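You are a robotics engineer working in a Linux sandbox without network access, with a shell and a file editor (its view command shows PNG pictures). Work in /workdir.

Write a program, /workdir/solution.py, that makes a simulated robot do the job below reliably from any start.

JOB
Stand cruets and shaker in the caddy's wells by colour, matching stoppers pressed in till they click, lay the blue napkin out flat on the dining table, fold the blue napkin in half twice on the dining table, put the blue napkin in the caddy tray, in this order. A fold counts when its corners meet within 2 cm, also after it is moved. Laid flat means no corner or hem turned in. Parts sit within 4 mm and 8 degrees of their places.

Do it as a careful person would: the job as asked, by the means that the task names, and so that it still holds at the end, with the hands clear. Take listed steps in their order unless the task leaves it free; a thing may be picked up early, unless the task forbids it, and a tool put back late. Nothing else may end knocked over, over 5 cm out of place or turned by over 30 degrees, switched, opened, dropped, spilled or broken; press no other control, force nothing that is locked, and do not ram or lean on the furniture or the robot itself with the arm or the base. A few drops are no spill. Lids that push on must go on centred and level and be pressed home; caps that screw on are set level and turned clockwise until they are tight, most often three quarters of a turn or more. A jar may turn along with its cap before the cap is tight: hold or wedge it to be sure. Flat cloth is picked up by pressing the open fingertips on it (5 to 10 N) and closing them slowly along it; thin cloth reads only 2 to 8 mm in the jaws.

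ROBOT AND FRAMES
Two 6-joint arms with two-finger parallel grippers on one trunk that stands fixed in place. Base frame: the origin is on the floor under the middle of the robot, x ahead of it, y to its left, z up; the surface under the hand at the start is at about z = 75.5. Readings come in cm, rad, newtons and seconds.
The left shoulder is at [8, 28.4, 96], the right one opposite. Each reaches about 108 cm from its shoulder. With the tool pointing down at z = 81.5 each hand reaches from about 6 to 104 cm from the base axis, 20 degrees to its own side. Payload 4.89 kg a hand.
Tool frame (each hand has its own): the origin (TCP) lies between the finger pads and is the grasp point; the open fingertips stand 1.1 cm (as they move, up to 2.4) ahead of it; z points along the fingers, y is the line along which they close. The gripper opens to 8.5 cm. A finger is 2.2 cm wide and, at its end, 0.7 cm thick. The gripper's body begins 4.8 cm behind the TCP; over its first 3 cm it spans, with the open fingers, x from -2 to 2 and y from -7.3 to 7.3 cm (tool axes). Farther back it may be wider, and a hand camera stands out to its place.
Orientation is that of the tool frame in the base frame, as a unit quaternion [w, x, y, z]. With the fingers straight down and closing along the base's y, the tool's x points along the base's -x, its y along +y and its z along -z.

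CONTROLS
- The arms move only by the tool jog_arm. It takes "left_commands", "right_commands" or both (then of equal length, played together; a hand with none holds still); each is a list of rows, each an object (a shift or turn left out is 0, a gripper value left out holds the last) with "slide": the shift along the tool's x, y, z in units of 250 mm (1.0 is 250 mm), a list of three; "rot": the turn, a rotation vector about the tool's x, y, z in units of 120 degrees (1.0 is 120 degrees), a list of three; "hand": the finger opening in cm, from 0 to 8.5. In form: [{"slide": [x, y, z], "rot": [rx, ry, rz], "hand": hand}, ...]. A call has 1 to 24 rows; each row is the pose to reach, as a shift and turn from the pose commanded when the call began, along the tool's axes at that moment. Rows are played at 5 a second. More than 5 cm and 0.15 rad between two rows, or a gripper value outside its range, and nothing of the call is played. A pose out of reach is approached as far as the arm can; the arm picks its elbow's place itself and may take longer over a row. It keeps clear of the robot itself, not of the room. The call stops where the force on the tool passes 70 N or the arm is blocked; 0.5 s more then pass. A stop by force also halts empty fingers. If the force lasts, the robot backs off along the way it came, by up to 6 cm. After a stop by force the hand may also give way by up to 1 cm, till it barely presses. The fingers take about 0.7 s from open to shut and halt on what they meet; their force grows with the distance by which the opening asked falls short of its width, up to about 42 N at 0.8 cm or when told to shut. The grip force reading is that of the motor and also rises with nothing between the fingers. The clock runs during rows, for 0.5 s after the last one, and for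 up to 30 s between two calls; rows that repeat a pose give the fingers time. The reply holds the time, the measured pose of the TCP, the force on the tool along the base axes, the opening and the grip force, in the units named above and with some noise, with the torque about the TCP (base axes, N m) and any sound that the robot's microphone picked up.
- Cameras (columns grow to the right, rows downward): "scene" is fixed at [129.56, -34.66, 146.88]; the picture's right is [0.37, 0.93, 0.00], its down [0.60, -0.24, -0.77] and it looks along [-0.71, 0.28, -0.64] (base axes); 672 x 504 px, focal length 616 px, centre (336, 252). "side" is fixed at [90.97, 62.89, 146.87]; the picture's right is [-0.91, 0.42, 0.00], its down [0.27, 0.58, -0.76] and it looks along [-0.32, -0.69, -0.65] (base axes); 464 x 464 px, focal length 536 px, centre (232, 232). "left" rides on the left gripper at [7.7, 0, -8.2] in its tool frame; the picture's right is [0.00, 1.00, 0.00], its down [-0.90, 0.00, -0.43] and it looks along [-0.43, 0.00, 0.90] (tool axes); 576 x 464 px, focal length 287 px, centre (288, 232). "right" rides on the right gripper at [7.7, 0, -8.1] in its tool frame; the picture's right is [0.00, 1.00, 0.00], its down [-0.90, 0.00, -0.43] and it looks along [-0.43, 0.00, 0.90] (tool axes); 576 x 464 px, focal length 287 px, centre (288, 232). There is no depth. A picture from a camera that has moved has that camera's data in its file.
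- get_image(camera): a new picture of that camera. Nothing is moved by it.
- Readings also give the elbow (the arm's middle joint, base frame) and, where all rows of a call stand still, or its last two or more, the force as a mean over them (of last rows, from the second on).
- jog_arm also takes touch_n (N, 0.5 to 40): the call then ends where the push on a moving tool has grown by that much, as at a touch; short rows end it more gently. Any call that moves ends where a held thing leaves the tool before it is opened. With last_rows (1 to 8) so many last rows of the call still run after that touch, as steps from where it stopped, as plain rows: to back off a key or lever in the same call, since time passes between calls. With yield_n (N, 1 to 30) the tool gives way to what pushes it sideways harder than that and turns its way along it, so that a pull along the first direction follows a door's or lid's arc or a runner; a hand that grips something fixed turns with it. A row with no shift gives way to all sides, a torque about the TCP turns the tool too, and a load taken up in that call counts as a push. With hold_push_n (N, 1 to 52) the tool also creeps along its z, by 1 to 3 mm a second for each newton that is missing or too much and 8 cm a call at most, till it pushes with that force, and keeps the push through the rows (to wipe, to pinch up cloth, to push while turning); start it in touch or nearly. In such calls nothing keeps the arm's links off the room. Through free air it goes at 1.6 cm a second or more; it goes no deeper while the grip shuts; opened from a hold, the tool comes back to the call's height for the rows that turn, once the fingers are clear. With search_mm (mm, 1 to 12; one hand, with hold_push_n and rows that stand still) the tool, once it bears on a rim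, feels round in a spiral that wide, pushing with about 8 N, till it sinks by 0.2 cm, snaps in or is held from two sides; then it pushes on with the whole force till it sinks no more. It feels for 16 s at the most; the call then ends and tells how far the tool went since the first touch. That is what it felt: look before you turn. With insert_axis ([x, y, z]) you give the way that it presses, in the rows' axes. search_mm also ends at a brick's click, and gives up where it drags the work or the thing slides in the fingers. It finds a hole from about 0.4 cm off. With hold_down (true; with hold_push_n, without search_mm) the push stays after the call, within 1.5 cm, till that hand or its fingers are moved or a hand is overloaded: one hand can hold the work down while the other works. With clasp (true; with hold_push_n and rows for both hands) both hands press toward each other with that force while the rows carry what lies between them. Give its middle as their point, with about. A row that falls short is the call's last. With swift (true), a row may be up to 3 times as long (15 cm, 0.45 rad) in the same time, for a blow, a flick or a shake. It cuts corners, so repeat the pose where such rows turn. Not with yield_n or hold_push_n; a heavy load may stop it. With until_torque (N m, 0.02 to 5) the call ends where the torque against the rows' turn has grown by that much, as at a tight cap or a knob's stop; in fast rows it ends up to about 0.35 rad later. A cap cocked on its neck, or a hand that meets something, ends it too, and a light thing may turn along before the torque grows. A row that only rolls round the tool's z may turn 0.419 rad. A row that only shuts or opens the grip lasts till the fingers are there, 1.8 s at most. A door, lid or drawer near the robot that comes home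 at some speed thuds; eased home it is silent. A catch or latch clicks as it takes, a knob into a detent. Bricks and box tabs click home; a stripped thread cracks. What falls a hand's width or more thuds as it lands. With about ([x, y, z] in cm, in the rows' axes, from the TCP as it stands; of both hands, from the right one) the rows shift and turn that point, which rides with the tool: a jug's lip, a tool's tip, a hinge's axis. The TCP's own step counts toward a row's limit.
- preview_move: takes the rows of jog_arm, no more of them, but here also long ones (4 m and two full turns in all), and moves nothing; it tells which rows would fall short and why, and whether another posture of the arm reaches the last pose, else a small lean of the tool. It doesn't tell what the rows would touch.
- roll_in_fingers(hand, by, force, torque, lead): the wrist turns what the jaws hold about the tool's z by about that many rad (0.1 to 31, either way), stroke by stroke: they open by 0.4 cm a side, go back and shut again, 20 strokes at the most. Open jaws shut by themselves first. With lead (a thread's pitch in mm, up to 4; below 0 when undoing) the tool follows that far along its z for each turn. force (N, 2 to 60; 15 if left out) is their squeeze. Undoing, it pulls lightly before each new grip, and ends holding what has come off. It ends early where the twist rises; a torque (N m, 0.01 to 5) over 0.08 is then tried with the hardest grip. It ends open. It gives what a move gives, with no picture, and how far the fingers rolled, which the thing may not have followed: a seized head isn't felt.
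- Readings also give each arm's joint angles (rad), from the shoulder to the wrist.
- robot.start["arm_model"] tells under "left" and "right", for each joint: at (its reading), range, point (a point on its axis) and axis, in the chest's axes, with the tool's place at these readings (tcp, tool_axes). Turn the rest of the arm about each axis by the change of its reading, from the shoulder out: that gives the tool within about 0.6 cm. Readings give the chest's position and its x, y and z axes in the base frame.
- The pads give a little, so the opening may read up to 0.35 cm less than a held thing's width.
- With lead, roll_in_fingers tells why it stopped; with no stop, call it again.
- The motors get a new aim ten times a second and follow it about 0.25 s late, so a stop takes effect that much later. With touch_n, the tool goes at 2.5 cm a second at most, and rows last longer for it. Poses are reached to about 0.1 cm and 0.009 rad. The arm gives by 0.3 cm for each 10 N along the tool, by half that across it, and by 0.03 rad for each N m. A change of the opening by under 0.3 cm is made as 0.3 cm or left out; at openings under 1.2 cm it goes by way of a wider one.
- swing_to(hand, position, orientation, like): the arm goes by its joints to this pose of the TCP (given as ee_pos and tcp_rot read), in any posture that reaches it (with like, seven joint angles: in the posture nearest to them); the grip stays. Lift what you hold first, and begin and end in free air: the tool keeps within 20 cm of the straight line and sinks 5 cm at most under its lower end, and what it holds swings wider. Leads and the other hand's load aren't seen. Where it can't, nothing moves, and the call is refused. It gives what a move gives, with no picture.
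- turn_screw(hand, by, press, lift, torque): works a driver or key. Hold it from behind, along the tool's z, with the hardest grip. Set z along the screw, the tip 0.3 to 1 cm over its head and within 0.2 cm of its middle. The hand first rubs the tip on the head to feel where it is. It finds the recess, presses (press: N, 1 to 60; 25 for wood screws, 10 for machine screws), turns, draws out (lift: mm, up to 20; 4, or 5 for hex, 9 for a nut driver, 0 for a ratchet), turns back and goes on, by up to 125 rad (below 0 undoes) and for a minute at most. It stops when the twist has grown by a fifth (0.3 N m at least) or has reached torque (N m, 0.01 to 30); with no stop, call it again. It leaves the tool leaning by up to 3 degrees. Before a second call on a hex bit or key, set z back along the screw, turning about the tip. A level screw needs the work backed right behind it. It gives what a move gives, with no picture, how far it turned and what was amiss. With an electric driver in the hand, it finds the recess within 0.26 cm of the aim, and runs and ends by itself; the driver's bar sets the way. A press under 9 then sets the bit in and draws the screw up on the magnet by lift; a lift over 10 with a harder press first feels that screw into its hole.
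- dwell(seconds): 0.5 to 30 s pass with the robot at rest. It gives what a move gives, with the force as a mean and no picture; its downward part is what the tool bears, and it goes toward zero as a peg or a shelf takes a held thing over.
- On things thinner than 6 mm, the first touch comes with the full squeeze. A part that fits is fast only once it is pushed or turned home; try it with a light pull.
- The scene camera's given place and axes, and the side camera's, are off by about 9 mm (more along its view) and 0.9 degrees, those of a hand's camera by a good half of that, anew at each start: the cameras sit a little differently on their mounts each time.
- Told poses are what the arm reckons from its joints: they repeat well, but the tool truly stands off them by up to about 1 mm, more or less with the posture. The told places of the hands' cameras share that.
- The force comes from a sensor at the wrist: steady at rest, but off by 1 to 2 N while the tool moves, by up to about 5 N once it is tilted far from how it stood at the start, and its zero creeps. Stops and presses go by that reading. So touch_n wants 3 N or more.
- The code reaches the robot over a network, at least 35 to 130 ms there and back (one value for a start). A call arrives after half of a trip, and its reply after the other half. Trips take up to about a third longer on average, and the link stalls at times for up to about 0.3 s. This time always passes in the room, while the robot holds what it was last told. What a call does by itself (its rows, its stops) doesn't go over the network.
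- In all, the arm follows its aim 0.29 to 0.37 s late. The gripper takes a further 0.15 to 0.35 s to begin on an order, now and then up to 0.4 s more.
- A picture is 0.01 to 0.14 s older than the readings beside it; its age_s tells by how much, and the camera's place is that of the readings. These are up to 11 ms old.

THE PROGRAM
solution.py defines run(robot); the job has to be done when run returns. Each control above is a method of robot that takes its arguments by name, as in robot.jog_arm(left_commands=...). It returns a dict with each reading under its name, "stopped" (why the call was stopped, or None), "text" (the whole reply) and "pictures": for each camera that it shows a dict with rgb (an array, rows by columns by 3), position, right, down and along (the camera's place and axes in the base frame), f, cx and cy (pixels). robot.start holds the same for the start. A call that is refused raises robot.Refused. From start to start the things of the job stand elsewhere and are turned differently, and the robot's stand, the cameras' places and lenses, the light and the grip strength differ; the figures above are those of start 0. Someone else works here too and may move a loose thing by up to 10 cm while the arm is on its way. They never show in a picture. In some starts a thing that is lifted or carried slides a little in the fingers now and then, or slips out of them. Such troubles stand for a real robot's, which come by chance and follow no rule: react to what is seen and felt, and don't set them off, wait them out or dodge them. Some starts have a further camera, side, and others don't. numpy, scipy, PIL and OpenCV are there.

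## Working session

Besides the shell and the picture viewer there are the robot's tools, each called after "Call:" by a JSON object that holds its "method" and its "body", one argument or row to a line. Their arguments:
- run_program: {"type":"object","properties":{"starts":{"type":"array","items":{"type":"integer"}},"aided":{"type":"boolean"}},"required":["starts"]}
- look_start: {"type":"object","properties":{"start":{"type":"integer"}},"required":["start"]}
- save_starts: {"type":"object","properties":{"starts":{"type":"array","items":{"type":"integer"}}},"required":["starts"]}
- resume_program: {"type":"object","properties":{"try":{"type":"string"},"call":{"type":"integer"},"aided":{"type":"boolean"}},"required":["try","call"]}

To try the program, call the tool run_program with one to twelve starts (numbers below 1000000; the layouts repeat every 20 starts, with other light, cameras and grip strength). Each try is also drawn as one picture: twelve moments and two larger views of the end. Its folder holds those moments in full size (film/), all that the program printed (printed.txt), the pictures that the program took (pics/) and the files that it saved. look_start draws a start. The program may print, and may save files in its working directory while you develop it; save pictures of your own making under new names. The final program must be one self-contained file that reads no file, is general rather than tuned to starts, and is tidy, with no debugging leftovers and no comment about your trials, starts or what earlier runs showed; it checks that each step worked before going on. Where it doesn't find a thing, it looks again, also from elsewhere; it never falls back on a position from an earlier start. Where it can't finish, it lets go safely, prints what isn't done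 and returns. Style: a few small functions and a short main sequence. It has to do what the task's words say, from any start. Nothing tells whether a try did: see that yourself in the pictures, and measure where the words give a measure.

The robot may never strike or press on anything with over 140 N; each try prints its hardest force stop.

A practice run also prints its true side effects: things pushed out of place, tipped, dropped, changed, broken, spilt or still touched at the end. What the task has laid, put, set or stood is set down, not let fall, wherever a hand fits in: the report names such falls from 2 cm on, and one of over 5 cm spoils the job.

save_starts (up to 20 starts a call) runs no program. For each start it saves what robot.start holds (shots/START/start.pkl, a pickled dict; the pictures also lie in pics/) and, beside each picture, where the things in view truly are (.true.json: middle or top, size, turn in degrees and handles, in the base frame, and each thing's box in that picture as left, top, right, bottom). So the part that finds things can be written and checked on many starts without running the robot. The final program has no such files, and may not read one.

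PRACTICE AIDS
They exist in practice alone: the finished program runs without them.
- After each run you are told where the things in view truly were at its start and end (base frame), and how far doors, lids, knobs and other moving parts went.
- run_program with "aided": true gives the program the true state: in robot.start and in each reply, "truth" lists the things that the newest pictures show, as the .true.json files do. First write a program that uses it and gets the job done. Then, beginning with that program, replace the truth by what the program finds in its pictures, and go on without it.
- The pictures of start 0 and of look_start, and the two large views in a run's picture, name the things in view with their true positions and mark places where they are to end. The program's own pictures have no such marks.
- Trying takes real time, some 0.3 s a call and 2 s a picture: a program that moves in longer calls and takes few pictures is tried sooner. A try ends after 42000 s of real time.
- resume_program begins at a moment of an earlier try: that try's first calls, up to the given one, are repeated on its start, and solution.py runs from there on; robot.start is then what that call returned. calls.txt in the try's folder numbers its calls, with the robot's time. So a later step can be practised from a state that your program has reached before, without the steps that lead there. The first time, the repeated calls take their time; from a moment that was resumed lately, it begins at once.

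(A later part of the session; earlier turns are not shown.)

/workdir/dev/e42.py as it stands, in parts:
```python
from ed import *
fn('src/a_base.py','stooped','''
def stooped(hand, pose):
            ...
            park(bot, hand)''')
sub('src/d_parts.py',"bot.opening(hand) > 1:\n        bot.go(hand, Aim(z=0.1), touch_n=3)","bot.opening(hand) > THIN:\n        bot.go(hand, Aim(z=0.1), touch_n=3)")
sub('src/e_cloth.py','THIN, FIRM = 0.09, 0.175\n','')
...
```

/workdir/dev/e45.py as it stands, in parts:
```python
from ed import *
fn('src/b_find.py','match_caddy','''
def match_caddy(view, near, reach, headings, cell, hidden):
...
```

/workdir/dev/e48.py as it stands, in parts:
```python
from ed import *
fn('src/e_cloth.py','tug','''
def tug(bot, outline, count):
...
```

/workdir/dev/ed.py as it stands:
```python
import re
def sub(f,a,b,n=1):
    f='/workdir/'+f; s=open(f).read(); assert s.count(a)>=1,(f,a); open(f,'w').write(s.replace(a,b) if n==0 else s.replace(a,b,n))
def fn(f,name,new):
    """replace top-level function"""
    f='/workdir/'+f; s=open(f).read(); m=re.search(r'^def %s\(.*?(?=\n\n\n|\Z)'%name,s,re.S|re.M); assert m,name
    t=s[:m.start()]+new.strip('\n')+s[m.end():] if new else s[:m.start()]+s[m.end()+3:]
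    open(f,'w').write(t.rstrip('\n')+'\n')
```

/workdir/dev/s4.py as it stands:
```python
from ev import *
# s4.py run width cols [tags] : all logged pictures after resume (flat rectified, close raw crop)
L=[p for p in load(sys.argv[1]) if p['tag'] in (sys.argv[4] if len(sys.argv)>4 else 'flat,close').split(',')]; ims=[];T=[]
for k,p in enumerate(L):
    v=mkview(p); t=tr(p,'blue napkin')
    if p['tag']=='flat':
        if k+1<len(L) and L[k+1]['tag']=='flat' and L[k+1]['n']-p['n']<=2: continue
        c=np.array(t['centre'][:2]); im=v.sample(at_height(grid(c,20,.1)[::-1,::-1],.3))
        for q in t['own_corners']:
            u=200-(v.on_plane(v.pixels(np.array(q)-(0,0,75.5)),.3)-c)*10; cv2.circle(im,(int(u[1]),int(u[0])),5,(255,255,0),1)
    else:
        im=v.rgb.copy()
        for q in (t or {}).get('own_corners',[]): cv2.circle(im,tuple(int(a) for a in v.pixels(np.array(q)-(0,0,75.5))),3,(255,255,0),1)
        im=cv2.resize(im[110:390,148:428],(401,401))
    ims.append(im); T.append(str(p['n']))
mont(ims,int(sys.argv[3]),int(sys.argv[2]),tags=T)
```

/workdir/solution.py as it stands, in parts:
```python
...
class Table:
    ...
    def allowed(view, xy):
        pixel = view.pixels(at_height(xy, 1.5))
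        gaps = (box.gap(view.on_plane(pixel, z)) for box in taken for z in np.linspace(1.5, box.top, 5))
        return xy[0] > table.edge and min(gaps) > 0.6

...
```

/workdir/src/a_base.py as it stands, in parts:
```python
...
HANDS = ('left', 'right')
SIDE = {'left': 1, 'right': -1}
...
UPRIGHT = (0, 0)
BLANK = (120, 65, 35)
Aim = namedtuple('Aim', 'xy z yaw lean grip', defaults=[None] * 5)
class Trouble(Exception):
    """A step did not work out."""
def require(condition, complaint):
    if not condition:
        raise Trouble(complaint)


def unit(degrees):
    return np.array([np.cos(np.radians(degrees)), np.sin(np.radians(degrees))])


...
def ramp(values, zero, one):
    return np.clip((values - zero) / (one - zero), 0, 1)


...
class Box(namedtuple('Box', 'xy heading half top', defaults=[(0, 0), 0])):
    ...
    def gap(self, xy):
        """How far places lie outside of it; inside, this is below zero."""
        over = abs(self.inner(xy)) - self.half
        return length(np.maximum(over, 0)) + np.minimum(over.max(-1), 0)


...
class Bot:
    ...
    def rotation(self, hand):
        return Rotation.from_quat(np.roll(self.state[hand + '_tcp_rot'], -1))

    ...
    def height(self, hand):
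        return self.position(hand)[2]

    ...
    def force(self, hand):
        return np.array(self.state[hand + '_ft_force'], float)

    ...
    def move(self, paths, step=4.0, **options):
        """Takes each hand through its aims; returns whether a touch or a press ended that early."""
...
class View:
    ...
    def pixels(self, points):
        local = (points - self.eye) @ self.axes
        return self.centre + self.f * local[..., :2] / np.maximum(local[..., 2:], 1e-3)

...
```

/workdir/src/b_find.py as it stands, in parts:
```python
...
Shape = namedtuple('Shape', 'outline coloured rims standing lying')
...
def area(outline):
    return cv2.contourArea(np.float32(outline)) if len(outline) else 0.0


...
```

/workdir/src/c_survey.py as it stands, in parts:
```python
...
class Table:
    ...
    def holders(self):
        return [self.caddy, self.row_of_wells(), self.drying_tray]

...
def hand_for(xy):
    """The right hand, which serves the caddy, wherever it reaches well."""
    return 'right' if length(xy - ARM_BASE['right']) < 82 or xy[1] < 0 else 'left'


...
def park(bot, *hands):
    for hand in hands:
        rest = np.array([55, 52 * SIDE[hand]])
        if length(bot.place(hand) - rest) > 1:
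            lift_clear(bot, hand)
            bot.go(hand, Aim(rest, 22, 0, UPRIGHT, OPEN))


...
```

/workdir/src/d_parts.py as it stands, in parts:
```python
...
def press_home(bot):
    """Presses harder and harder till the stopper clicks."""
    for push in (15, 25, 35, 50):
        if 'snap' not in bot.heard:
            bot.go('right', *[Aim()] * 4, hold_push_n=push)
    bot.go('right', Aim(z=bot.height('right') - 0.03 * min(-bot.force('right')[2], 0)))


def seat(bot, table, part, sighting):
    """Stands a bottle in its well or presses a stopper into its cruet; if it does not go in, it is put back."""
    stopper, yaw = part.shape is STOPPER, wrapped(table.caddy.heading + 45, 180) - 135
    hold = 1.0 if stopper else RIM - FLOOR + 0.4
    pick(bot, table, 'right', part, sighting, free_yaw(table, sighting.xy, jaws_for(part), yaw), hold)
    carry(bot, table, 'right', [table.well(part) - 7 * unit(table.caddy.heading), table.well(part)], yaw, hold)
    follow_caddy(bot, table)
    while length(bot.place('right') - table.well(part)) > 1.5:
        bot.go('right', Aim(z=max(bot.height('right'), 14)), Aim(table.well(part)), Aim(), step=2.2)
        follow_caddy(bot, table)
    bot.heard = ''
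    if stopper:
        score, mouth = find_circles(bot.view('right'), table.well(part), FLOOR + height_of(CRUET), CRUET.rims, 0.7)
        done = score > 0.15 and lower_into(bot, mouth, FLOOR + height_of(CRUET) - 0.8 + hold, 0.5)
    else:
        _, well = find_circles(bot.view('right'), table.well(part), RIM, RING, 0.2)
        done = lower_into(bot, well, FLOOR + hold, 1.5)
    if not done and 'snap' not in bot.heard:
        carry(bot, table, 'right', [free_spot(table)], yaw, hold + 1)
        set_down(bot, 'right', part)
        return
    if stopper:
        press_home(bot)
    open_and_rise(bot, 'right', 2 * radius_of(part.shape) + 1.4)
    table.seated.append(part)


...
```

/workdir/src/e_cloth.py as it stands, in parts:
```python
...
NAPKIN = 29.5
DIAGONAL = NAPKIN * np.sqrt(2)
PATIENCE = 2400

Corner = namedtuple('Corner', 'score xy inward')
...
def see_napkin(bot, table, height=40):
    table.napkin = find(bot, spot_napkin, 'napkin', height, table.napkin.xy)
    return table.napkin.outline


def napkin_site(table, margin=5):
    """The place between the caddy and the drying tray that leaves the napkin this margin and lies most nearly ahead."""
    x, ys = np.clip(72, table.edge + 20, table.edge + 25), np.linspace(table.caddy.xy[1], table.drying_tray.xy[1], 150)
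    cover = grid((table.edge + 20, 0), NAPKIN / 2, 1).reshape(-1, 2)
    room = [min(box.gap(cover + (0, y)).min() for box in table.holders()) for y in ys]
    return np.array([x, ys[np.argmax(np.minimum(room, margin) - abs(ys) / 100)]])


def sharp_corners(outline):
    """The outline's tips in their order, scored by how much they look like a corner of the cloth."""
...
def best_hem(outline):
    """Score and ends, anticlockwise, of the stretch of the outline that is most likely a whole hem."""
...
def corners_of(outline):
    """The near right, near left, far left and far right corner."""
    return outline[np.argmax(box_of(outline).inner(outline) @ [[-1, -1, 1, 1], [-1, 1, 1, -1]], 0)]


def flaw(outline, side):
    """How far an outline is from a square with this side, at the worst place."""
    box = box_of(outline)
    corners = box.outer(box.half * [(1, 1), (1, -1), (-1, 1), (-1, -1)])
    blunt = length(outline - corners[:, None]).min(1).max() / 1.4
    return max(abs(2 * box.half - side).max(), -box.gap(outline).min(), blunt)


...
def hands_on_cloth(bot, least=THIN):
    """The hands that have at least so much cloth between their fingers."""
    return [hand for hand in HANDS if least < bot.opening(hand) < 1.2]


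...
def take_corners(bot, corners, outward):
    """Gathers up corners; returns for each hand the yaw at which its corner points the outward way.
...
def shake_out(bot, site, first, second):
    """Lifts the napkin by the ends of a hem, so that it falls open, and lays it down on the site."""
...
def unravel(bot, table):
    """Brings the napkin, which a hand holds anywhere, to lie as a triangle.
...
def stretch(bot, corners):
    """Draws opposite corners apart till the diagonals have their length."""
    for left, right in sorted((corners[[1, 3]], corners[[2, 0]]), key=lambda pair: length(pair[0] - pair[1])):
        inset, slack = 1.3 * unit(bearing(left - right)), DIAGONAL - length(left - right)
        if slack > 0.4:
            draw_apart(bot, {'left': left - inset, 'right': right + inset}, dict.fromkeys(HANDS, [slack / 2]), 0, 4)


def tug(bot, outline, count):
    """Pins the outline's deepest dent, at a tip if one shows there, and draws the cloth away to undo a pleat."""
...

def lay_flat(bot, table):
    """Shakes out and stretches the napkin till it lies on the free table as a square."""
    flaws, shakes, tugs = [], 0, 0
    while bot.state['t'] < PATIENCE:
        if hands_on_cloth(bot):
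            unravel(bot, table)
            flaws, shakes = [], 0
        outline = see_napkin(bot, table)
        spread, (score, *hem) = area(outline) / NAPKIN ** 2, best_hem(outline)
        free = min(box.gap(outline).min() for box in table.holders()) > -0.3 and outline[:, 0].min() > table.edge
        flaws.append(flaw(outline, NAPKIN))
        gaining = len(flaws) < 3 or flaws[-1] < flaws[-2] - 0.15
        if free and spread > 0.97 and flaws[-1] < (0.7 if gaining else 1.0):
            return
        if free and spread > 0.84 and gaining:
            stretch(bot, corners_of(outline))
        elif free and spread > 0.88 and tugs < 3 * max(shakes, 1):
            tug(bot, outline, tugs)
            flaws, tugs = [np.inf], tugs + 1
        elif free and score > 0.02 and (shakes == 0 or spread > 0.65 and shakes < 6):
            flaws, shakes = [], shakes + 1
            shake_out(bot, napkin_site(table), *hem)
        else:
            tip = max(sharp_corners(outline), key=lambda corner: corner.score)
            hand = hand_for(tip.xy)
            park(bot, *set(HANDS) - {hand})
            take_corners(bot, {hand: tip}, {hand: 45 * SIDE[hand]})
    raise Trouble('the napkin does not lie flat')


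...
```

```bash
cd /workdir/dev; grep -v "true open" ../runs/058_start37/notes.txt | cut -c1-130; grep -v "true open" ../runs/059_start36/notes.txt | cut -c1-130; python s4.py 058_start37 260 6 flat
```

```text
   6 nap t 806 area 0.9 flaw 2.02 [28.88, 30.16] [68.85, -5.31]
  10 nap t 812 area 0.9 flaw 2.04 [28.89, 30.2] [68.88, -5.28]
  26 nap t 853 area 0.93 flaw 1.74 [29.07, 30.1] [69.32, -6.01]
  42 nap t 894 area 0.95 flaw 1.82 [29.67, 29.48] [69.84, -6.79]
  42    TUG 0
  42    at [65.71, -2.83] [82.89, -19.3]
  53 nap t 926 area 0.91 flaw 2.28 [29.27, 29.81] [69.67, -6.01]
  69 nap t 968 area 0.96 flaw 1.52 [29.54, 29.84] [70.28, -6.71]
  85 nap t 1010 area 0.94 flaw 1.5 [29.38, 30.02] [70.86, -7.08]
  85    TUG 1
  85    at [67.06, -3.6] [84.83, -19.88]
  96 nap t 1041 area 0.93 flaw 1.76 [30.56, 29.2] [69.52, -6.11]
 107 nap t 1069 area 0.96 flaw 0.7 [29.72, 29.51] [69.52, -6.22]
 118 nap t 1097 area 0.97 flaw 0.72 [29.8, 29.6] [69.77, -6.32]
 118    TUG 2
 118    at [61.8, -3.06] [83.46, -11.91]
 129 nap t 1129 area 0.92 flaw 1.87 [30.24, 29.06] [68.72, -5.73]
 145 nap t 1169 area 0.96 flaw 1.17 [29.81, 29.67] [69.0, -5.88]
 156 nap t 1196 area 0.96 flaw 1.1 [29.72, 29.6] [69.15, -5.94]
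 156    shake 1.05 1.05 29.39 [0.1, 0.2]
 160    gather [('l', [57.0, 7.0], 0.39), ('r', [57.0, -18.0], 0.44)]
 164    taut 24.65
 170 TROUBLE the napkin does not lie flat
   6 nap t 761 area 0.98 flaw 1.32 [30.06, 29.81] [66.87, -11.35]
   6    TUG 0
   6    at [79.84, -5.51] [58.14, -15.27]
  17 nap t 790 area 0.94 flaw 1.83 [30.69, 29.08] [65.91, -11.84]
  28 nap t 816 area 1.01 flaw 0.68 [30.14, 29.91] [65.79, -11.51]
  28 FLAT
```

View /workdir/dev/m0.png

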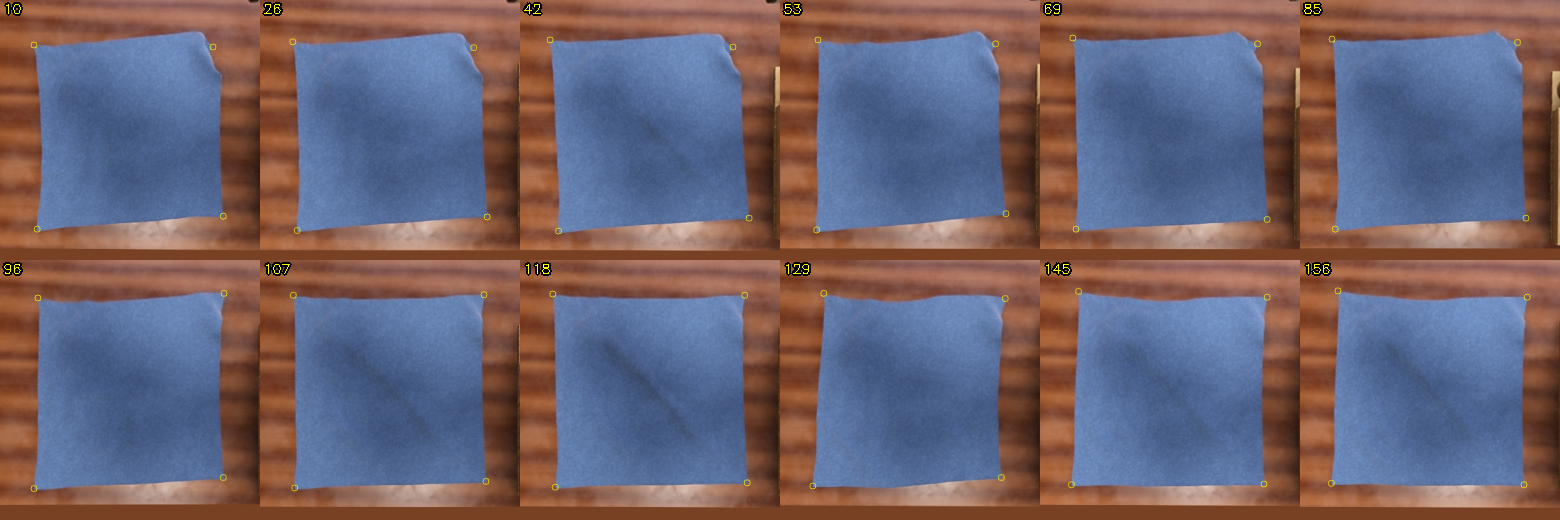

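```bash
cd /workdir/dev && grep "true open" ../runs/058_start37/notes.txt | sed -n 8,13p; cat > e49.py <<'E'
from ed import *
fn('src/e_cloth.py','lay_flat','''
def lies_free(table, outline):
    return min(box.gap(outline).min() for box in table.holders()) > -0.3 and outline[:, 0].min() > table.edge


def take_any_corner(bot, outline):
    tip = max(sharp_corners(outline), key=lambda corner: corner.score)
    hand = hand_for(tip.xy)
    park(bot, *set(HANDS) - {hand})
    take_corners(bot, {hand: tip}, {hand: 45 * SIDE[hand]})


def lay_flat(bot, table):
    """Shakes out and stretches the napkin till it lies on the free table as a square."""
    flaws, shakes, tugs = [], 0, 0
    while bot.state['t'] < PATIENCE:
        if hands_on_cloth(bot):
            unravel(bot, table)
            flaws, shakes = [], 0
        outline = see_napkin(bot, table)
        free, spread, (score, *hem) = lies_free(table, outline), area(outline) / NAPKIN ** 2, best_hem(outline)
        flaws.append(flaw(outline, NAPKIN))
        gaining = len(flaws) < 3 or flaws[-1] < flaws[-2] - 0.15
        least_spread, worst_flaw = (0.97, 0.7) if gaining else (0.95, 1.0)
        if free and spread > least_spread and flaws[-1] < worst_flaw:
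            return
        if free and spread > 0.84 and gaining:
            stretch(bot, corners_of(outline))
        elif free and spread > 0.88 and tugs < 4 * max(shakes, 1):
            tug(bot, outline, tugs)
            flaws, tugs = [np.inf], tugs + 1
        elif free and score > 0.02 and (shakes == 0 or spread > 0.65 and shakes < 6):
            shake_out(bot, napkin_site(table), *hem)
            flaws, shakes = [], shakes + 1
        else:
            take_any_corner(bot, outline)
    raise Trouble('the napkin does not lie flat')
''')
sub('src/e_cloth.py',"PATIENCE = 2400\n","PATIENCE = 2700\n")
sub('src/d_parts.py',"""    if stopper:
        press_home(bot)
""","""    if stopper and not press_home(bot):
        print(f'The {part.name} is in its cruet, but gave no click.')
""")
sub('src/d_parts.py','''"""Presses harder and harder till the stopper clicks."""''','''"""Presses harder and harder till the stopper clicks; returns whether it did."""''')
sub('src/d_parts.py',"""min(-bot.force('right')[2], 0)))
""","""min(-bot.force('right')[2], 0)))
    return 'snap' in bot.heard
""")
E
python e49.py; cd ..; cat src/[a-y]_*.py | awk 'length>120{print FNR": "length": "$0}'; python -m pyflakes --version 2>&1 | head -1; python - <<'E'
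import ast,re
s=''.join(open(f).read() for f in sorted(__import__('glob').glob('/workdir/src/[a-y]_*.py')))
t=ast.parse(s)
names=set()
for n in ast.walk(t):
    if isinstance(n,(ast.FunctionDef,ast.ClassDef)): names.add(n.name)
    if isinstance(n,ast.Name) and isinstance(n.ctx,ast.Store): names.add(n.id)
    if isinstance(n,ast.alias): names.add(n.asname or n.name)
    if isinstance(n,ast.Attribute) and isinstance(n.ctx,ast.Store): names.add(n.attr)
print([n for n in names if len(re.findall(r'\b%s\b'%n,s))<2])
E
```

```text
  96    true open 0.92 diag 39.61 41.79
 107    true open 0.97 diag 41.16 41.51
 118    true open 0.97 diag 41.66 41.3
 129    true open 0.93 diag 39.25 41.3
 145    true open 0.96 diag 41.09 41.52
 156    true open 0.96 diag 41.31 41.38
220: 121:             cv2.fillConvexPoly(self.masked, cv2.convexHull(np.int32(self.pixels(position + rotation.apply(box)))), BLANK)
242: 121: STOPPER = Shape(((0, 0.65), (0.8, 0.65), (0.81, 1.1), (1.75, 1.1), (2.0, 0.92)), (0.8, 2.0), (0.92,), (0, 180), (63, 90))
267: 122:         return ramp((green - blue) / np.maximum(red - blue, 1), 0.24, 0.14) * ramp((red - green) / (light + 12), 0.2, 0.4)
277: 126:     return np.maximum(grey * ramp(light, 140, 90), ramp(light, 65, 45) * ramp(green / (light + 1), 0.45, 0.6) * (warm > -0.1))
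383: 121:     best = max((sighting for sighting in rough if allowed(view, sighting.xy)), key=lambda each: each.score, default=None)
892: 125:     bot.move({hand: [Aim(grip=bite.opening), Aim(z=max(bot.height(hand), 12)), Aim(bite.xy, 12, bite.yaw, UPRIGHT), Aim(z=5)]
927: 121:     paths = {hand: [Aim(end + (part - 1) * travel * unit(heading), floor + height, lean=lean) for part, height in course]
1160: 127:     require(table.caddy.gap(outline).max() < 0 and flaw(outline, NAPKIN / 2 + 0.4) < 3, 'the napkin is not neatly in the tray')
python3.13: No module named pyflakes
['run']
```

```bash
cd /workdir/dev && cat > e50.py <<'E'
from ed import *
sub('src/a_base.py',"""            cv2.fillConvexPoly(self.masked, cv2.convexHull(np.int32(self.pixels(position + rotation.apply(box)))), BLANK)
""","""            hull = cv2.convexHull(np.int32(self.pixels(position + rotation.apply(box))))
            cv2.fillConvexPoly(self.masked, hull, BLANK)
""")
sub('src/b_find.py',"""STOPPER = Shape(((0, 0.65), (0.8, 0.65), (0.81, 1.1), (1.75, 1.1), (2.0, 0.92)), (0.8, 2.0), (0.92,), (0, 180), (63, 90))""",
"""STOPPER = Shape(((0, 0.65), (0.8, 0.65), (0.81, 1.1), (1.75, 1.1), (2.0, 0.92)), (0.8, 2.0), (0.92,),
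                (0, 180), (63, 90))""")
sub('src/b_find.py',"""        return ramp((green - blue) / np.maximum(red - blue, 1), 0.24, 0.14) * ramp((red - green) / (light + 12), 0.2, 0.4)
""","""        hue = (green - blue) / np.maximum(red - blue, 1)
        return ramp(hue, 0.24, 0.14) * ramp((red - green) / (light + 12), 0.2, 0.4)
""")
sub('src/b_find.py',"""    return np.maximum(grey * ramp(light, 140, 90), ramp(light, 65, 45) * ramp(green / (light + 1), 0.45, 0.6) * (warm > -0.1))
""","""    dark = ramp(light, 65, 45) * ramp(green / (light + 1), 0.45, 0.6) * (warm > -0.1)
    return np.maximum(grey * ramp(light, 140, 90), dark)
""")
sub('src/b_find.py',"""    best = max((sighting for sighting in rough if allowed(view, sighting.xy)), key=lambda each: each.score, default=None)
""","""    best = max((each for each in rough if allowed(view, each.xy)), key=lambda each: each.score, default=None)
""")
sub('src/e_cloth.py',"""    bot.move({hand: [Aim(grip=bite.opening), Aim(z=max(bot.height(hand), 12)), Aim(bite.xy, 12, bite.yaw, UPRIGHT), Aim(z=5)]
              for hand, bite in bites.items()})
""","""    bot.move({hand: [Aim(grip=bite.opening), Aim(z=max(bot.height(hand), 12)),
                     Aim(bite.xy, 12, bite.yaw, UPRIGHT), Aim(z=5)] for hand, bite in bites.items()})
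""")
sub('src/e_cloth.py',"""    paths = {hand: [Aim(end + (part - 1) * travel * unit(heading), floor + height, lean=lean) for part, height in course]
""","""    paths = {hand: [Aim(end + (part - 1) * travel * unit(heading), floor + z, lean=lean) for part, z in course]
""")
sub('src/e_cloth.py',"""    require(table.caddy.gap(outline).max() < 0 and flaw(outline, NAPKIN / 2 + 0.4) < 3, 'the napkin is not neatly in the tray')
""","""    require(table.caddy.gap(outline).max() < 0 and flaw(outline, NAPKIN / 2 + 0.4) < 3,
            'the napkin is not neatly in the tray')
""")
E
python e50.py; cd ..; cat src/[a-y]_*.py > solution.py; python -m py_compile solution.py; awk 'length>120' solution.py | wc -l; wc -l solution.py; mkdir -p versions; cp solution.py versions/v1.py
```

```text
0
1202 solution.py
```

Call:
{"method": "run_program", "body": {
  "starts": [101,102,103,104,105,106,107,108,109,110,111,112]
}}

```text
start 101: the program ran to its end; ended at 461 s after 221 calls; force stops 0; side effects: none; picture: runs/060_start101/film.png
truly, at the start (base frame, cm): table caddy middle [66.2, -32.2, 77.0], turned -87.0 degrees; soy cruet middle [66.9, 27.5, 80.0], turned -94.0 degrees; vinegar cruet middle [75.1, 35.9, 80.0], turned -94.0 degrees; chili cruet middle [74.4, 26.9, 80.0], turned -94.0 degrees; sesame shaker middle [67.6, 36.5, 79.2], turned -94.0 degrees; black stopper middle [60.2, 38.0, 77.0], turned -94.0 degrees; white stopper middle [59.4, 27.0, 77.0], turned -94.0 degrees; red stopper middle [59.8, 32.5, 77.0], turned -94.0 degrees; blue napkin middle [66.5, 2.1, 77.4], its own corners [[57.6, -4.1, 75.7], [60.0, 4.9, 75.6], [64.3, 16.3, 77.3], [77.2, -3.7, 75.6]], 33% lying open; dining table top [85.0, 0.0, 75.5], turned 90.0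 degrees; caddy tray top [63.1, -32.3, 76.1], turned -87.0 degrees; yellow drying tray middle [66.8, 32.0, 76.0], turned -94.0 degrees
truly, at the end (base frame, cm): table caddy middle [66.3, -32.2, 77.0], turned -87.0 degrees; soy cruet middle [76.1, -23.8, 80.1], turned 107.0 degrees; vinegar cruet middle [75.1, 35.9, 80.0], turned -94.0 degrees; chili cruet middle [74.4, 26.9, 80.0], turned -94.0 degrees; sesame shaker middle [67.6, 36.5, 79.2], turned -94.0 degrees; black stopper middle [60.2, 38.0, 77.0], turned -94.0 degrees; white stopper middle [59.4, 27.0, 77.0], turned -94.0 degrees; red stopper middle [59.8, 32.5, 77.0], turned -94.0 degrees; blue napkin middle [66.5, 2.1, 77.4], its own corners [[57.6, -4.1, 75.7], [60.0, 4.9, 75.6], [64.3, 16.3, 77.3], [77.2, -3.7, 75.6]], 33% lying open; dining table top [85.0, 0.0, 75.5], turned 90.0 degrees; caddy tray top [63.2, -32.4, 76.1], turned -87.0 degrees; yellow drying tray middle [66.8, 32.0, 76.0], turned -94.0 degrees
Stopped because the soy cruet was not found. Not done: bottles in their wells and stoppered; napkin laid flat; napkin folded twice; napkin in the caddy.

start 102: the program ran to its end; ended at 965 s after 391 calls; force stops 0; side effects: none; picture: runs/060_start102/film.png
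truly, at the start (base frame, cm): table caddy middle [76.0, -36.0, 77.0], turned -90.0 degrees; soy cruet middle [74.6, 22.7, 80.0], turned -91.0 degrees; vinegar cruet middle [82.2, 31.7, 80.0], turned -91.0 degrees; chili cruet middle [82.1, 22.7, 80.0], turned -91.0 degrees; sesame shaker middle [74.7, 31.7, 79.2], turned -91.0 degrees; black stopper middle [67.2, 32.8, 77.0], turned -91.0 degrees; white stopper middle [67.1, 21.8, 77.0], turned -91.0 degrees; red stopper middle [67.2, 27.3, 77.0], turned -91.0 degrees; blue napkin middle [76.5, -2.9, 77.4], its own corners [[67.6, -9.1, 75.7], [70.0, -0.1, 75.6], [74.3, 11.3, 77.3], [87.2, -8.7, 75.6]], 33% lying open; dining table top [95.0, -5.0, 75.5], turned 90.0 degrees; caddy tray top [72.9, -36.0, 76.1], turned -90.0 degrees; yellow drying tray middle [74.2, 27.2, 76.0], turned -91.0 degrees
truly, at the end (base frame, cm): table caddy middle [76.1, -36.0, 77.0], turned -90.0 degrees; soy cruet middle [86.3, -28.2, 80.1], turned -91.0 degrees; vinegar cruet middle [86.4, -33.4, 80.1], turned -90.0 degrees; chili cruet middle [86.3, -38.6, 80.1], turned -91.0 degrees; sesame shaker middle [86.3, -43.8, 79.3], turned -91.0 degrees; black stopper middle [86.3, -28.2, 84.3], turned -92.0 degrees; white stopper middle [86.4, -33.4, 84.3], turned -91.0 degrees; red stopper middle [86.3, -38.6, 84.3], turned -91.0 degrees; blue napkin middle [72.1, -34.9, 76.4], its own corners [[64.6, -28.2, 76.2], [65.5, -28.3, 76.4], [65.5, -28.3, 76.6], [64.8, -28.3, 76.2]], 26% lying open; dining table top [95.0, -5.0, 75.5], turned 90.0 degrees; caddy tray top [73.0, -36.0, 76.1], turned -90.0 degrees; yellow drying tray middle [74.2, 27.2, 76.0], turned -91.0 degrees

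start 103: the program ran to its end; ended at 980 s after 408 calls; force stops 0; side effects: none; picture: runs/060_start103/film.png
truly, at the start (base frame, cm): table caddy middle [65.7, -36.7, 77.0], turned -91.0 degrees; soy cruet middle [63.9, 22.6, 80.0], turned -102.0 degrees; vinegar cruet middle [73.2, 29.8, 80.0], turned -102.0 degrees; chili cruet middle [71.3, 21.0, 80.0], turned -102.0 degrees; sesame shaker middle [65.8, 31.4, 79.2], turned -102.0 degrees; black stopper middle [58.7, 34.0, 77.0], turned -102.0 degrees; white stopper middle [56.4, 23.2, 77.0], turned -102.0 degrees; red stopper middle [57.6, 28.6, 77.0], turned -102.0 degrees; blue napkin middle [66.5, -2.9, 77.4], its own corners [[57.6, -9.1, 75.7], [60.0, -0.1, 75.6], [64.3, 11.3, 77.3], [77.2, -8.7, 75.6]], 33% lying open; dining table top [85.0, -5.0, 75.5], turned 90.0 degrees; caddy tray top [62.6, -36.6, 76.1], turned -91.0 degrees; yellow drying tray middle [64.4, 27.1, 76.0], turned -102.0 degrees
truly, at the end (base frame, cm): table caddy middle [65.6, -36.4, 77.0], turned -94.0 degrees; soy cruet middle [76.3, -29.3, 80.1], turned -106.0 degrees; vinegar cruet middle [76.0, -34.4, 80.1], turned -104.0 degrees; chili cruet middle [75.6, -39.7, 80.1], turned -106.0 degrees; sesame shaker middle [75.3, -45.0, 79.3], turned -103.0 degrees; black stopper middle [76.3, -29.3, 84.3], turned -105.0 degrees; white stopper middle [76.0, -34.4, 84.3], turned -108.0 degrees; red stopper middle [75.6, -39.7, 84.3], turned -106.0 degrees; blue napkin middle [62.4, -35.1, 76.4], its own corners [[54.9, -28.3, 76.3], [55.6, -28.5, 76.4], [55.8, -28.8, 77.3], [55.0, -28.4, 76.2]], 27% lying open; dining table top [85.0, -5.0, 75.5], turned 90.0 degrees; caddy tray top [62.5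, -36.2, 76.1], turned -94.0 degrees; yellow drying tray middle [64.4, 27.1, 76.0], turned -102.0 degrees

start 104: the program ran to its end; ended at 914 s after 388 calls; force stops 0; side effects: none; picture: runs/060_start104/film.png
truly, at the start (base frame, cm): table caddy middle [65.8, -36.9, 77.0], turned -92.0 degrees; soy cruet middle [65.0, 22.8, 80.0], turned -93.0 degrees; vinegar cruet middle [72.9, 31.5, 80.0], turned -93.0 degrees; chili cruet middle [72.5, 22.5, 80.0], turned -93.0 degrees; sesame shaker middle [65.4, 31.8, 79.2], turned -93.0 degrees; black stopper middle [57.9, 33.2, 77.0], turned -93.0 degrees; white stopper middle [57.4, 22.2, 77.0], turned -93.0 degrees; red stopper middle [57.7, 27.7, 77.0], turned -93.0 degrees; blue napkin middle [66.5, -2.9, 77.4], its own corners [[57.6, -9.1, 75.7], [60.0, -0.1, 75.6], [64.3, 11.3, 77.3], [77.2, -8.7, 75.6]], 33% lying open; dining table top [85.0, -5.0, 75.5], turned 90.0 degrees; caddy tray top [62.7, -36.8, 76.1], turned -92.0 degrees; yellow drying tray middle [64.7, 27.4, 76.0], turned -93.0 degrees
truly, at the end (base frame, cm): table caddy middle [66.1, -36.8, 77.0], turned -92.0 degrees; soy cruet middle [76.6, -29.3, 80.1], turned -96.0 degrees; vinegar cruet middle [76.5, -34.6, 80.1], turned -96.0 degrees; chili cruet middle [76.3, -39.7, 80.1], turned -95.0 degrees; sesame shaker middle [76.0, -44.9, 79.3], turned -96.0 degrees; black stopper middle [76.6, -29.3, 84.3], turned -96.0 degrees; white stopper middle [76.5, -34.6, 84.3], turned -88.0 degrees; red stopper middle [76.3, -39.7, 84.3], turned -94.0 degrees; blue napkin middle [61.9, -35.7, 76.4], its own corners [[55.3, -28.1, 76.2], [55.6, -28.8, 76.3], [55.8, -29.0, 76.7], [55.1, -28.4, 76.2]], 26%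 lying open; dining table top [85.0, -5.0, 75.5], turned 90.0 degrees; caddy tray top [63.0, -36.7, 76.1], turned -92.0 degrees; yellow drying tray middle [64.7, 27.4, 76.0], turned -93.0 degrees

start 105: the program ran to its end; ended at 944 s after 375 calls; force stops 0; side effects: none; picture: runs/060_start105/film.png
truly, at the start (base frame, cm): table caddy middle [64.9, -42.2, 77.0], turned -93.0 degrees; soy cruet middle [63.0, 17.7, 80.0], turned -96.0 degrees; vinegar cruet middle [71.3, 25.9, 80.0], turned -96.0 degrees; chili cruet middle [70.4, 16.9, 80.0], turned -96.0 degrees; sesame shaker middle [63.9, 26.6, 79.2], turned -96.0 degrees; black stopper middle [56.5, 28.4, 77.0], turned -96.0 degrees; white stopper middle [55.4, 17.4, 77.0], turned -96.0 degrees; red stopper middle [56.0, 22.9, 77.0], turned -96.0 degrees; blue napkin middle [66.5, -7.8, 77.4], its own corners [[57.6, -14.1, 75.7], [60.0, -5.1, 75.6], [64.3, 6.4, 77.3], [77.2, -13.6, 75.6]], 33% lying open; dining table top [85.0, -10.0, 75.5], turned 90.0 degrees; caddy tray top [61.8, -42.1, 76.1], turned -93.0 degrees; yellow drying tray middle [62.9, 22.2, 76.0], turned -96.0 degrees
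truly, at the end (base frame, cm): table caddy middle [65.1, -41.6, 77.0], turned -95.0 degrees; soy cruet middle [76.0, -34.8, 80.1], turned -100.0 degrees; vinegar cruet middle [75.5, -39.9, 80.1], turned -98.0 degrees; chili cruet middle [75.1, -45.1, 80.1], turned -105.0 degrees; sesame shaker middle [74.6, -50.3, 79.3], turned -13.0 degrees; black stopper middle [76.0, -34.8, 84.3], turned -98.0 degrees; white stopper middle [75.5, -39.9, 84.3], turned -70.0 degrees; red stopper middle [75.1, -45.1, 84.3], turned -131.0 degrees; blue napkin middle [61.6, -40.4, 76.4], its own corners [[54.5, -32.9, 76.3], [55.1, -33.6, 76.4], [55.1, -33.5, 76.7], [54.6, -33.0, 76.2]], 26% lying open; dining table top [85.0, -10.0, 75.5], turned 90.0 degrees; caddy tray top [62.0, -41.3, 76.1], turned -95.0 degrees; yellow drying tray middle [62.9, 22.2, 76.0], turned -96.0 degrees

start 106: the program ran to its end; ended at 1747 s after 707 calls; force stops 0; side effects: none; picture: runs/060_start106/film.png
truly, at the start (base frame, cm): table caddy middle [65.4, -36.8, 77.0], turned -88.0 degrees; soy cruet middle [66.0, 21.6, 80.0], turned -77.0 degrees; vinegar cruet middle [71.4, 32.0, 80.0], turned -77.0 degrees; chili cruet middle [73.4, 23.2, 80.0], turned -77.0 degrees; sesame shaker middle [64.1, 30.3, 79.2], turned -77.0 degrees; black stopper middle [56.5, 29.7, 77.0], turned -77.0 degrees; white stopper middle [58.9, 18.9, 77.0], turned -77.0 degrees; red stopper middle [57.7, 24.3, 77.0], turned -77.0 degrees; blue napkin middle [66.5, -2.9, 77.4], its own corners [[57.6, -9.1, 75.7], [60.0, -0.1, 75.6], [64.3, 11.3, 77.3], [77.2, -8.7, 75.6]], 33% lying open; dining table top [85.0, -5.0, 75.5], turned 90.0 degrees; caddy tray top [62.3, -36.9, 76.1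], turned -88.0 degrees; yellow drying tray middle [64.6, 25.8, 76.0], turned -77.0 degrees
truly, at the end (base frame, cm): table caddy middle [65.5, -36.4, 77.0], turned -89.0 degrees; soy cruet middle [75.6, -28.5, 80.1], turned -76.0 degrees; vinegar cruet middle [75.7, -33.7, 80.1], turned -79.0 degrees; chili cruet middle [75.8, -38.9, 80.1], turned -75.0 degrees; sesame shaker middle [75.8, -44.0, 79.3], turned -78.0 degrees; black stopper middle [75.6, -28.5, 84.3], turned -77.0 degrees; white stopper middle [75.7, -33.7, 84.3], turned -78.0 degrees; red stopper middle [75.8, -38.9, 84.3], turned -77.0 degrees; blue napkin middle [61.7, -35.0, 76.4], its own corners [[54.5, -28.4, 77.2], [55.4, -28.4, 77.0], [55.7, -28.4, 77.4], [54.5, -28.5, 76.2]], 27% lying open; dining table top [85.0, -5.0, 75.5], turned 90.0 degrees; caddy tray top [62.4, -36.5, 76.1], turned -89.0 degrees; yellow drying tray middle [64.6, 25.8, 76.0], turned -77.0 degrees

start 107: the program ran to its end; ended at 878 s after 370 calls; force stops 0; side effects: none; picture: runs/060_start107/film.png
truly, at the start (base frame, cm): table caddy middle [69.8, -31.9, 77.0], turned -91.0 degrees; soy cruet middle [71.5, 26.7, 80.0], turned -86.0 degrees; vinegar cruet middle [78.4, 36.2, 80.0], turned -86.0 degrees; chili cruet middle [79.0, 27.2, 80.0], turned -86.0 degrees; sesame shaker middle [70.9, 35.7, 79.2], turned -86.0 degrees; black stopper middle [63.3, 36.2, 77.0], turned -86.0 degrees; white stopper middle [64.1, 25.2, 77.0], turned -86.0 degrees; red stopper middle [63.7, 30.7, 77.0], turned -86.0 degrees; blue napkin middle [71.5, 2.1, 77.4], its own corners [[62.6, -4.1, 75.7], [65.0, 4.9, 75.6], [69.3, 16.3, 77.3], [82.2, -3.7, 75.6]], 33% lying open; dining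 table top [90.0, 0.0, 75.5], turned 90.0 degrees; caddy tray top [66.7, -31.9, 76.1], turned -91.0 degrees; yellow drying tray middle [70.7, 31.2, 76.0], turned -86.0 degrees
truly, at the end (base frame, cm): table caddy middle [69.8, -31.9, 77.0], turned -91.0 degrees; soy cruet middle [80.2, -24.3, 80.1], turned -87.0 degrees; vinegar cruet middle [80.1, -29.5, 80.1], turned -88.0 degrees; chili cruet middle [80.1, -34.6, 80.1], turned -87.0 degrees; sesame shaker middle [80.0, -39.9, 79.3], turned -88.0 degrees; black stopper middle [80.2, -24.3, 84.3], turned -88.0 degrees; white stopper middle [80.1, -29.5, 84.3], turned -91.0 degrees; red stopper middle [80.1, -34.6, 84.3], turned -87.0 degrees; blue napkin middle [66.1, -31.0, 76.4], its own corners [[58.8, -24.1, 76.3], [59.3, -24.4, 76.4], [59.5, -24.4, 77.1], [58.9, -24.2, 76.2]], 26% lying open; dining table top [90.0, 0.0, 75.5], turned 90.0 degrees; caddy tray top [66.7, -31.9, 76.1], turned -91.0 degrees; yellow drying tray middle [70.7, 31.2, 76.0], turned -86.0 degrees

start 108: the program ran to its end; ended at 924 s after 380 calls; force stops 0; side effects: none; picture: runs/060_start108/film.png
truly, at the start (base frame, cm): table caddy middle [76.0, -41.0, 77.0], turned -90.0 degrees; soy cruet middle [76.2, 16.9, 80.0], turned -94.0 degrees; vinegar cruet middle [84.3, 25.4, 80.0], turned -94.0 degrees; chili cruet middle [83.7, 16.4, 80.0], turned -94.0 degrees; sesame shaker middle [76.8, 25.9, 79.2], turned -94.0 degrees; black stopper middle [69.3, 27.3, 77.0], turned -94.0 degrees; white stopper middle [68.7, 16.4, 77.0], turned -94.0 degrees; red stopper middle [69.0, 21.9, 77.0], turned -94.0 degrees; blue napkin middle [76.5, -7.9, 77.4], its own corners [[67.6, -14.1, 75.7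], [70.0, -5.1, 75.6], [74.3, 6.3, 77.3], [87.2, -13.7, 75.6]], 33% lying open; dining table top [95.0, -10.0, 75.5], turned 90.0 degrees; caddy tray top [72.9, -41.0, 76.1], turned -90.0 degrees; yellow drying tray middle [76.0, 21.4, 76.0], turned -94.0 degrees
truly, at the end (base frame, cm): table caddy middle [76.3, -40.9, 77.0], turned -91.0 degrees; soy cruet middle [86.7, -33.3, 80.1], turned -95.0 degrees; vinegar cruet middle [86.6, -38.5, 80.1], turned -95.0 degrees; chili cruet middle [86.4, -43.8, 80.1], turned -96.0 degrees; sesame shaker middle [86.3, -49.0, 79.3], turned -96.0 degrees; black stopper middle [86.7, -33.3, 84.3], turned -96.0 degrees; white stopper middle [86.6, -38.5, 84.3], turned -95.0 degrees; red stopper middle [86.4, -43.8, 84.3], turned -96.0 degrees; blue napkin middle [72.3, -39.8, 76.4], its own corners [[65.6, -32.4, 76.2], [66.2, -32.5, 76.4], [66.0, -32.9, 77.1], [65.8, -32.5, 76.2]], 26% lying open; dining table top [95.0, -10.0, 75.5], turned 90.0 degrees; caddy tray top [73.2, -40.8, 76.1], turned -91.0 degrees; yellow drying tray middle [76.0, 21.4, 76.0], turned -94.0 degrees

start 109: the program ran to its end; ended at 933 s after 366 calls; force stops 0; side effects: none; picture: runs/060_start109/film.png
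truly, at the start (base frame, cm): table caddy middle [64.9, -46.1, 77.0], turned -90.0 degrees; soy cruet middle [65.6, 12.5, 80.0], turned -87.0 degrees; vinegar cruet middle [72.7, 21.9, 80.0], turned -87.0 degrees; chili cruet middle [73.1, 12.9, 80.0], turned -87.0 degrees; sesame shaker middle [65.2, 21.5, 79.2], turned -87.0 degrees; black stopper middle [57.6, 22.1, 77.0], turned -87.0 degrees; white stopper middle [58.2, 11.1, 77.0], turned -87.0 degrees; red stopper middle [57.9, 16.6, 77.0], turned -87.0 degrees; blue napkin middle [66.5, -12.9, 77.4], its own corners [[57.6, -19.1, 75.7], [60.0, -10.1, 75.6], [64.3, 1.3, 77.3], [77.2, -18.7, 75.6]], 33% lying open; dining table top [85.0, -15.0, 75.5], turned 90.0 degrees; caddy tray top [61.8, -46.1, 76.1], turned -90.0 degrees; yellow drying tray middle [64.9, 17.0, 76.0], turned -87.0 degrees
truly, at the end (base frame, cm): table caddy middle [65.1, -45.5, 77.0], turned -94.0 degrees; soy cruet middle [75.9, -38.5, 80.1], turned -74.0 degrees; vinegar cruet middle [75.6, -43.6, 80.1], turned -91.0 degrees; chili cruet middle [75.2, -48.8, 80.1], turned -89.0 degrees; sesame shaker middle [74.7, -54.1, 79.3], turned -92.0 degrees; black stopper middle [75.9, -38.5, 84.3], turned -93.0 degrees; white stopper middle [75.6, -43.6, 84.3], turned -91.0 degrees; red stopper middle [75.2, -48.8, 84.3], turned -93.0 degrees; blue napkin middle [60.6, -44.2, 76.4], its own corners [[54.3, -36.3, 76.2], [54.7, -37.2, 76.4], [54.6, -37.3, 76.7], [54.0, -36.4, 76.2]], 26% lying open; dining table top [85.0, -15.0, 75.5], turned 90.0 degrees; caddy tray top [62.0, -45.2, 76.1], turned -94.0 degrees; yellow drying tray middle [64.9, 16.9, 76.0], turned -87.0 degrees

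start 110: the program ran to its end; ended at 1967 s after 757 calls; force stops 0; side effects: none; picture: runs/060_start110/film.png
truly, at the start (base frame, cm): table caddy middle [65.6, -37.1, 77.0], turned -93.0 degrees; soy cruet middle [62.7, 21.8, 80.0], turned -93.0 degrees; vinegar cruet middle [70.7, 30.4, 80.0], turned -93.0 degrees; chili cruet middle [70.2, 21.4, 80.0], turned -93.0 degrees; sesame shaker middle [63.2, 30.8, 79.2], turned -93.0 degrees; black stopper middle [55.8, 32.2, 77.0], turned -93.0 degrees; white stopper middle [55.2, 21.3, 77.0], turned -93.0 degrees; red stopper middle [55.5, 26.7, 77.0], turned -93.0 degrees; blue napkin middle [66.5, -2.9, 77.4], its own corners [[57.6, -9.1, 75.7], [60.0, -0.1, 75.6], [64.3, 11.3, 77.3], [77.2, -8.7, 75.6]], 33% lying open; dining table top [85.0, -5.0, 75.5], turned 90.0 degrees; caddy tray top [62.5, -37.0, 76.1], turned -93.0 degrees; yellow drying tray middle [62.5, 26.3, 76.0], turned -93.0 degrees
truly, at the end (base frame, cm): table caddy middle [65.7, -37.0, 77.0], turned -93.0 degrees; soy cruet middle [76.3, -29.8, 80.1], turned -97.0 degrees; vinegar cruet middle [76.0, -35.0, 80.1], turned -97.0 degrees; chili cruet middle [75.8, -40.2, 80.1], turned -96.0 degrees; sesame shaker middle [75.5, -45.4, 79.3], turned -97.0 degrees; black stopper middle [76.3, -29.8, 84.3], turned -97.0 degrees; white stopper middle [76.0, -35.0, 84.3], turned -96.0 degrees; red stopper middle [75.8, -40.2, 84.3], turned -97.0 degrees; blue napkin middle [62.6, -36.0, 76.5], its own corners [[54.7, -29.8, 76.3], [54.9, -29.9, 76.2], [55.6, -29.9, 78.2], [55.5, -30.1, 77.0]], 26% lying open; dining table top [85.0, -5.0, 75.5], turned 90.0 degrees; caddy tray top [62.6, -36.9, 76.1],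 turned -93.0 degrees; yellow drying tray middle [62.5, 26.3, 76.0], turned -93.0 degrees

start 111: the program ran to its end; ended at 965 s after 393 calls; force stops 0; side effects: none; picture: runs/060_start111/film.png
truly, at the start (base frame, cm): table caddy middle [63.2, -31.8, 77.0], turned -89.0 degrees; soy cruet middle [64.4, 27.5, 80.0], turned -89.0 degrees; vinegar cruet middle [71.8, 36.6, 80.0], turned -89.0 degrees; chili cruet middle [71.9, 27.6, 80.0], turned -89.0 degrees; sesame shaker middle [64.3, 36.5, 79.2], turned -89.0 degrees; black stopper middle [56.8, 37.4, 77.0], turned -89.0 degrees; white stopper middle [56.9, 26.4, 77.0], turned -89.0 degrees; red stopper middle [56.8, 31.9, 77.0], turned -89.0 degrees; blue napkin middle [66.5, 2.1, 77.4], its own corners [[57.6, -4.1, 75.7], [60.0, 4.9, 75.6], [64.3, 16.3, 77.3], [77.2, -3.7, 75.6]], 33% lying open; dining table top [85.0, 0.0, 75.5], turned 90.0 degrees; caddy tray top [60.1, -31.8, 76.1], turned -89.0 degrees; yellow drying tray middle [63.8, 32.0, 76.0], turned -89.0 degrees
truly, at the end (base frame, cm): table caddy middle [63.5, -31.6, 77.0], turned -91.0 degrees; soy cruet middle [73.9, -24.0, 80.1], turned -90.0 degrees; vinegar cruet middle [73.8, -29.2, 80.1], turned -88.0 degrees; chili cruet middle [73.7, -34.4, 80.1], turned -90.0 degrees; sesame shaker middle [73.6, -39.5, 79.3], turned -91.0 degrees; black stopper middle [73.9, -24.0, 84.3], turned -91.0 degrees; white stopper middle [73.8, -29.2, 84.3], turned -92.0 degrees; red stopper middle [73.7, -34.4, 84.3], turned -92.0 degrees; blue napkin middle [59.1, -30.4, 76.4], its own corners [[52.1, -23.0, 76.2], [52.8, -24.1, 76.4], [52.7, -23.8, 76.6], [52.4, -23.1, 76.2]], 27% lying open; dining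 table top [85.0, 0.0, 75.5], turned 90.0 degrees; caddy tray top [60.4, -31.6, 76.1], turned -91.0 degrees; yellow drying tray middle [63.9, 32.0, 76.0], turned -89.0 degrees

start 112: the program ran to its end; ended at 938 s after 381 calls; force stops 0; side effects: none; picture: runs/060_start112/film.png
truly, at the start (base frame, cm): table caddy middle [70.0, -27.4, 77.0], turned -95.0 degrees; soy cruet middle [68.0, 32.0, 80.0], turned -116.0 degrees; vinegar cruet middle [78.7, 36.8, 80.0], turned -116.0 degrees; chili cruet middle [74.8, 28.7, 80.0], turned -116.0 degrees; sesame shaker middle [71.9, 40.1, 79.2], turned -116.0 degrees; black stopper middle [65.6, 44.3, 77.0], turned -116.0 degrees; white stopper middle [60.8, 34.4, 77.0], turned -116.0 degrees; red stopper middle [63.2, 39.3, 77.0], turned -116.0 degrees; blue napkin middle [71.5, 7.1, 77.4], its own corners [[62.6, 0.9, 75.7], [65.0, 9.9, 75.6], [69.3, 21.3, 77.3], [82.2, 1.3, 75.6]], 33% lying open; dining table top [90.0, 5.0, 75.5], turned 90.0 degrees; caddy tray top [66.9, -27.2, 76.1], turned -95.0 degrees; yellow drying tray middle [69.5, 36.3, 76.0], turned -116.0 degrees
truly, at the end (base frame, cm): table caddy middle [70.2, -27.5, 77.0], turned -95.0 degrees; soy cruet middle [81.0, -20.6, 80.1], turned -119.0 degrees; vinegar cruet middle [80.6, -25.8, 80.1], turned -121.0 degrees; chili cruet middle [80.1, -31.0, 80.1], turned -120.0 degrees; sesame shaker middle [79.7, -36.2, 79.3], turned -122.0 degrees; black stopper middle [81.0, -20.6, 84.3], turned -121.0 degrees; white stopper middle [80.6, -25.8, 84.3], turned -120.0 degrees; red stopper middle [80.1, -31.0, 84.3], turned -120.0 degrees; blue napkin middle [67.0, -26.0, 76.4], its own corners [[59.6, -19.4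, 76.2], [60.0, -19.6, 76.3], [60.1, -19.5, 77.0], [59.4, -19.6, 76.2]], 26% lying open; dining table top [90.0, 5.0, 75.5], turned 90.0 degrees; caddy tray top [67.1, -27.2, 76.1], turned -95.0 degrees; yellow drying tray middle [69.5, 36.3, 76.0], turned -116.0 degrees
```

```bash
cd /workdir/runs; ls 060_start101 060_start101/pics | head -30; sed -n 86,150p 060_start101/calls.txt | cut -c1-220
```

```text
060_start101:
calls.txt
film
film.png
pics
printed.txt
solution.py

060_start101/pics:
000_left.json
000_left.png
000_right.json
000_right.png
000_scene.json
000_scene.png
000_side.json
000_side.png
003_scene.json
003_scene.png
006_right.json
006_right.png
009_right.json
009_right.png
011_scene.json
011_scene.png
013_left.json
013_left.png
016_left.json
016_left.png
018_scene.json
86 178.2 s jog_arm
87 179.1 s jog_arm
88 183.5 s jog_arm
89 186.6 s jog_arm
90 186.7 s get_image
91 190.5 s jog_arm
92 190.6 s get_image
93 195.1 s jog_arm
94 199.1 s jog_arm
95 201.2 s jog_arm
96 203.3 s jog_arm
97 205.5 s dwell
98 206.8 s jog_arm
99 207.7 s jog_arm
100 209.7 s jog_arm
101 209.8 s get_image
102 213.4 s jog_arm
103 213.5 s get_image
104 215.6 s jog_arm
105 220.6 s jog_arm
106 222.8 s jog_arm
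107 227.7 s jog_arm
108 231.0 s jog_arm
109 232.4 s jog_arm
110 233.9 s jog_arm
111 237.0 s jog_arm
112 237.1 s get_image
113 240.8 s jog_arm
114 240.9 s get_image
115 243.9 s jog_arm
116 248.9 s jog_arm
117 251.1 s jog_arm
118 253.6 s jog_arm
119 256.8 s jog_arm
120 258.1 s jog_arm
121 259.7 s jog_arm
122 262.6 s jog_arm
123 262.7 s get_image
124 266.4 s jog_arm
125 266.5 s get_image
126 269.7 s jog_arm
127 274.5 s jog_arm
128 276.6 s jog_arm
129 280.8 s jog_arm
130 284.0 s jog_arm
131 285.4 s jog_arm
132 286.7 s jog_arm
133 290.6 s jog_arm
134 290.7 s get_image
135 294.4 s jog_arm
136 294.5 s get_image
137 299.0 s jog_arm
138 303.0 s jog_arm
139 305.1 s jog_arm
140 309.0 s jog_arm
141 311.1 s dwell
142 312.9 s jog_arm
143 314.2 s jog_arm
144 315.4 s jog_arm
145 317.3 s jog_arm
146 317.4 s get_image
147 320.5 s jog_arm
148 320.6 s get_image
149 323.8 s jog_arm
150 323.9 s get_image
```

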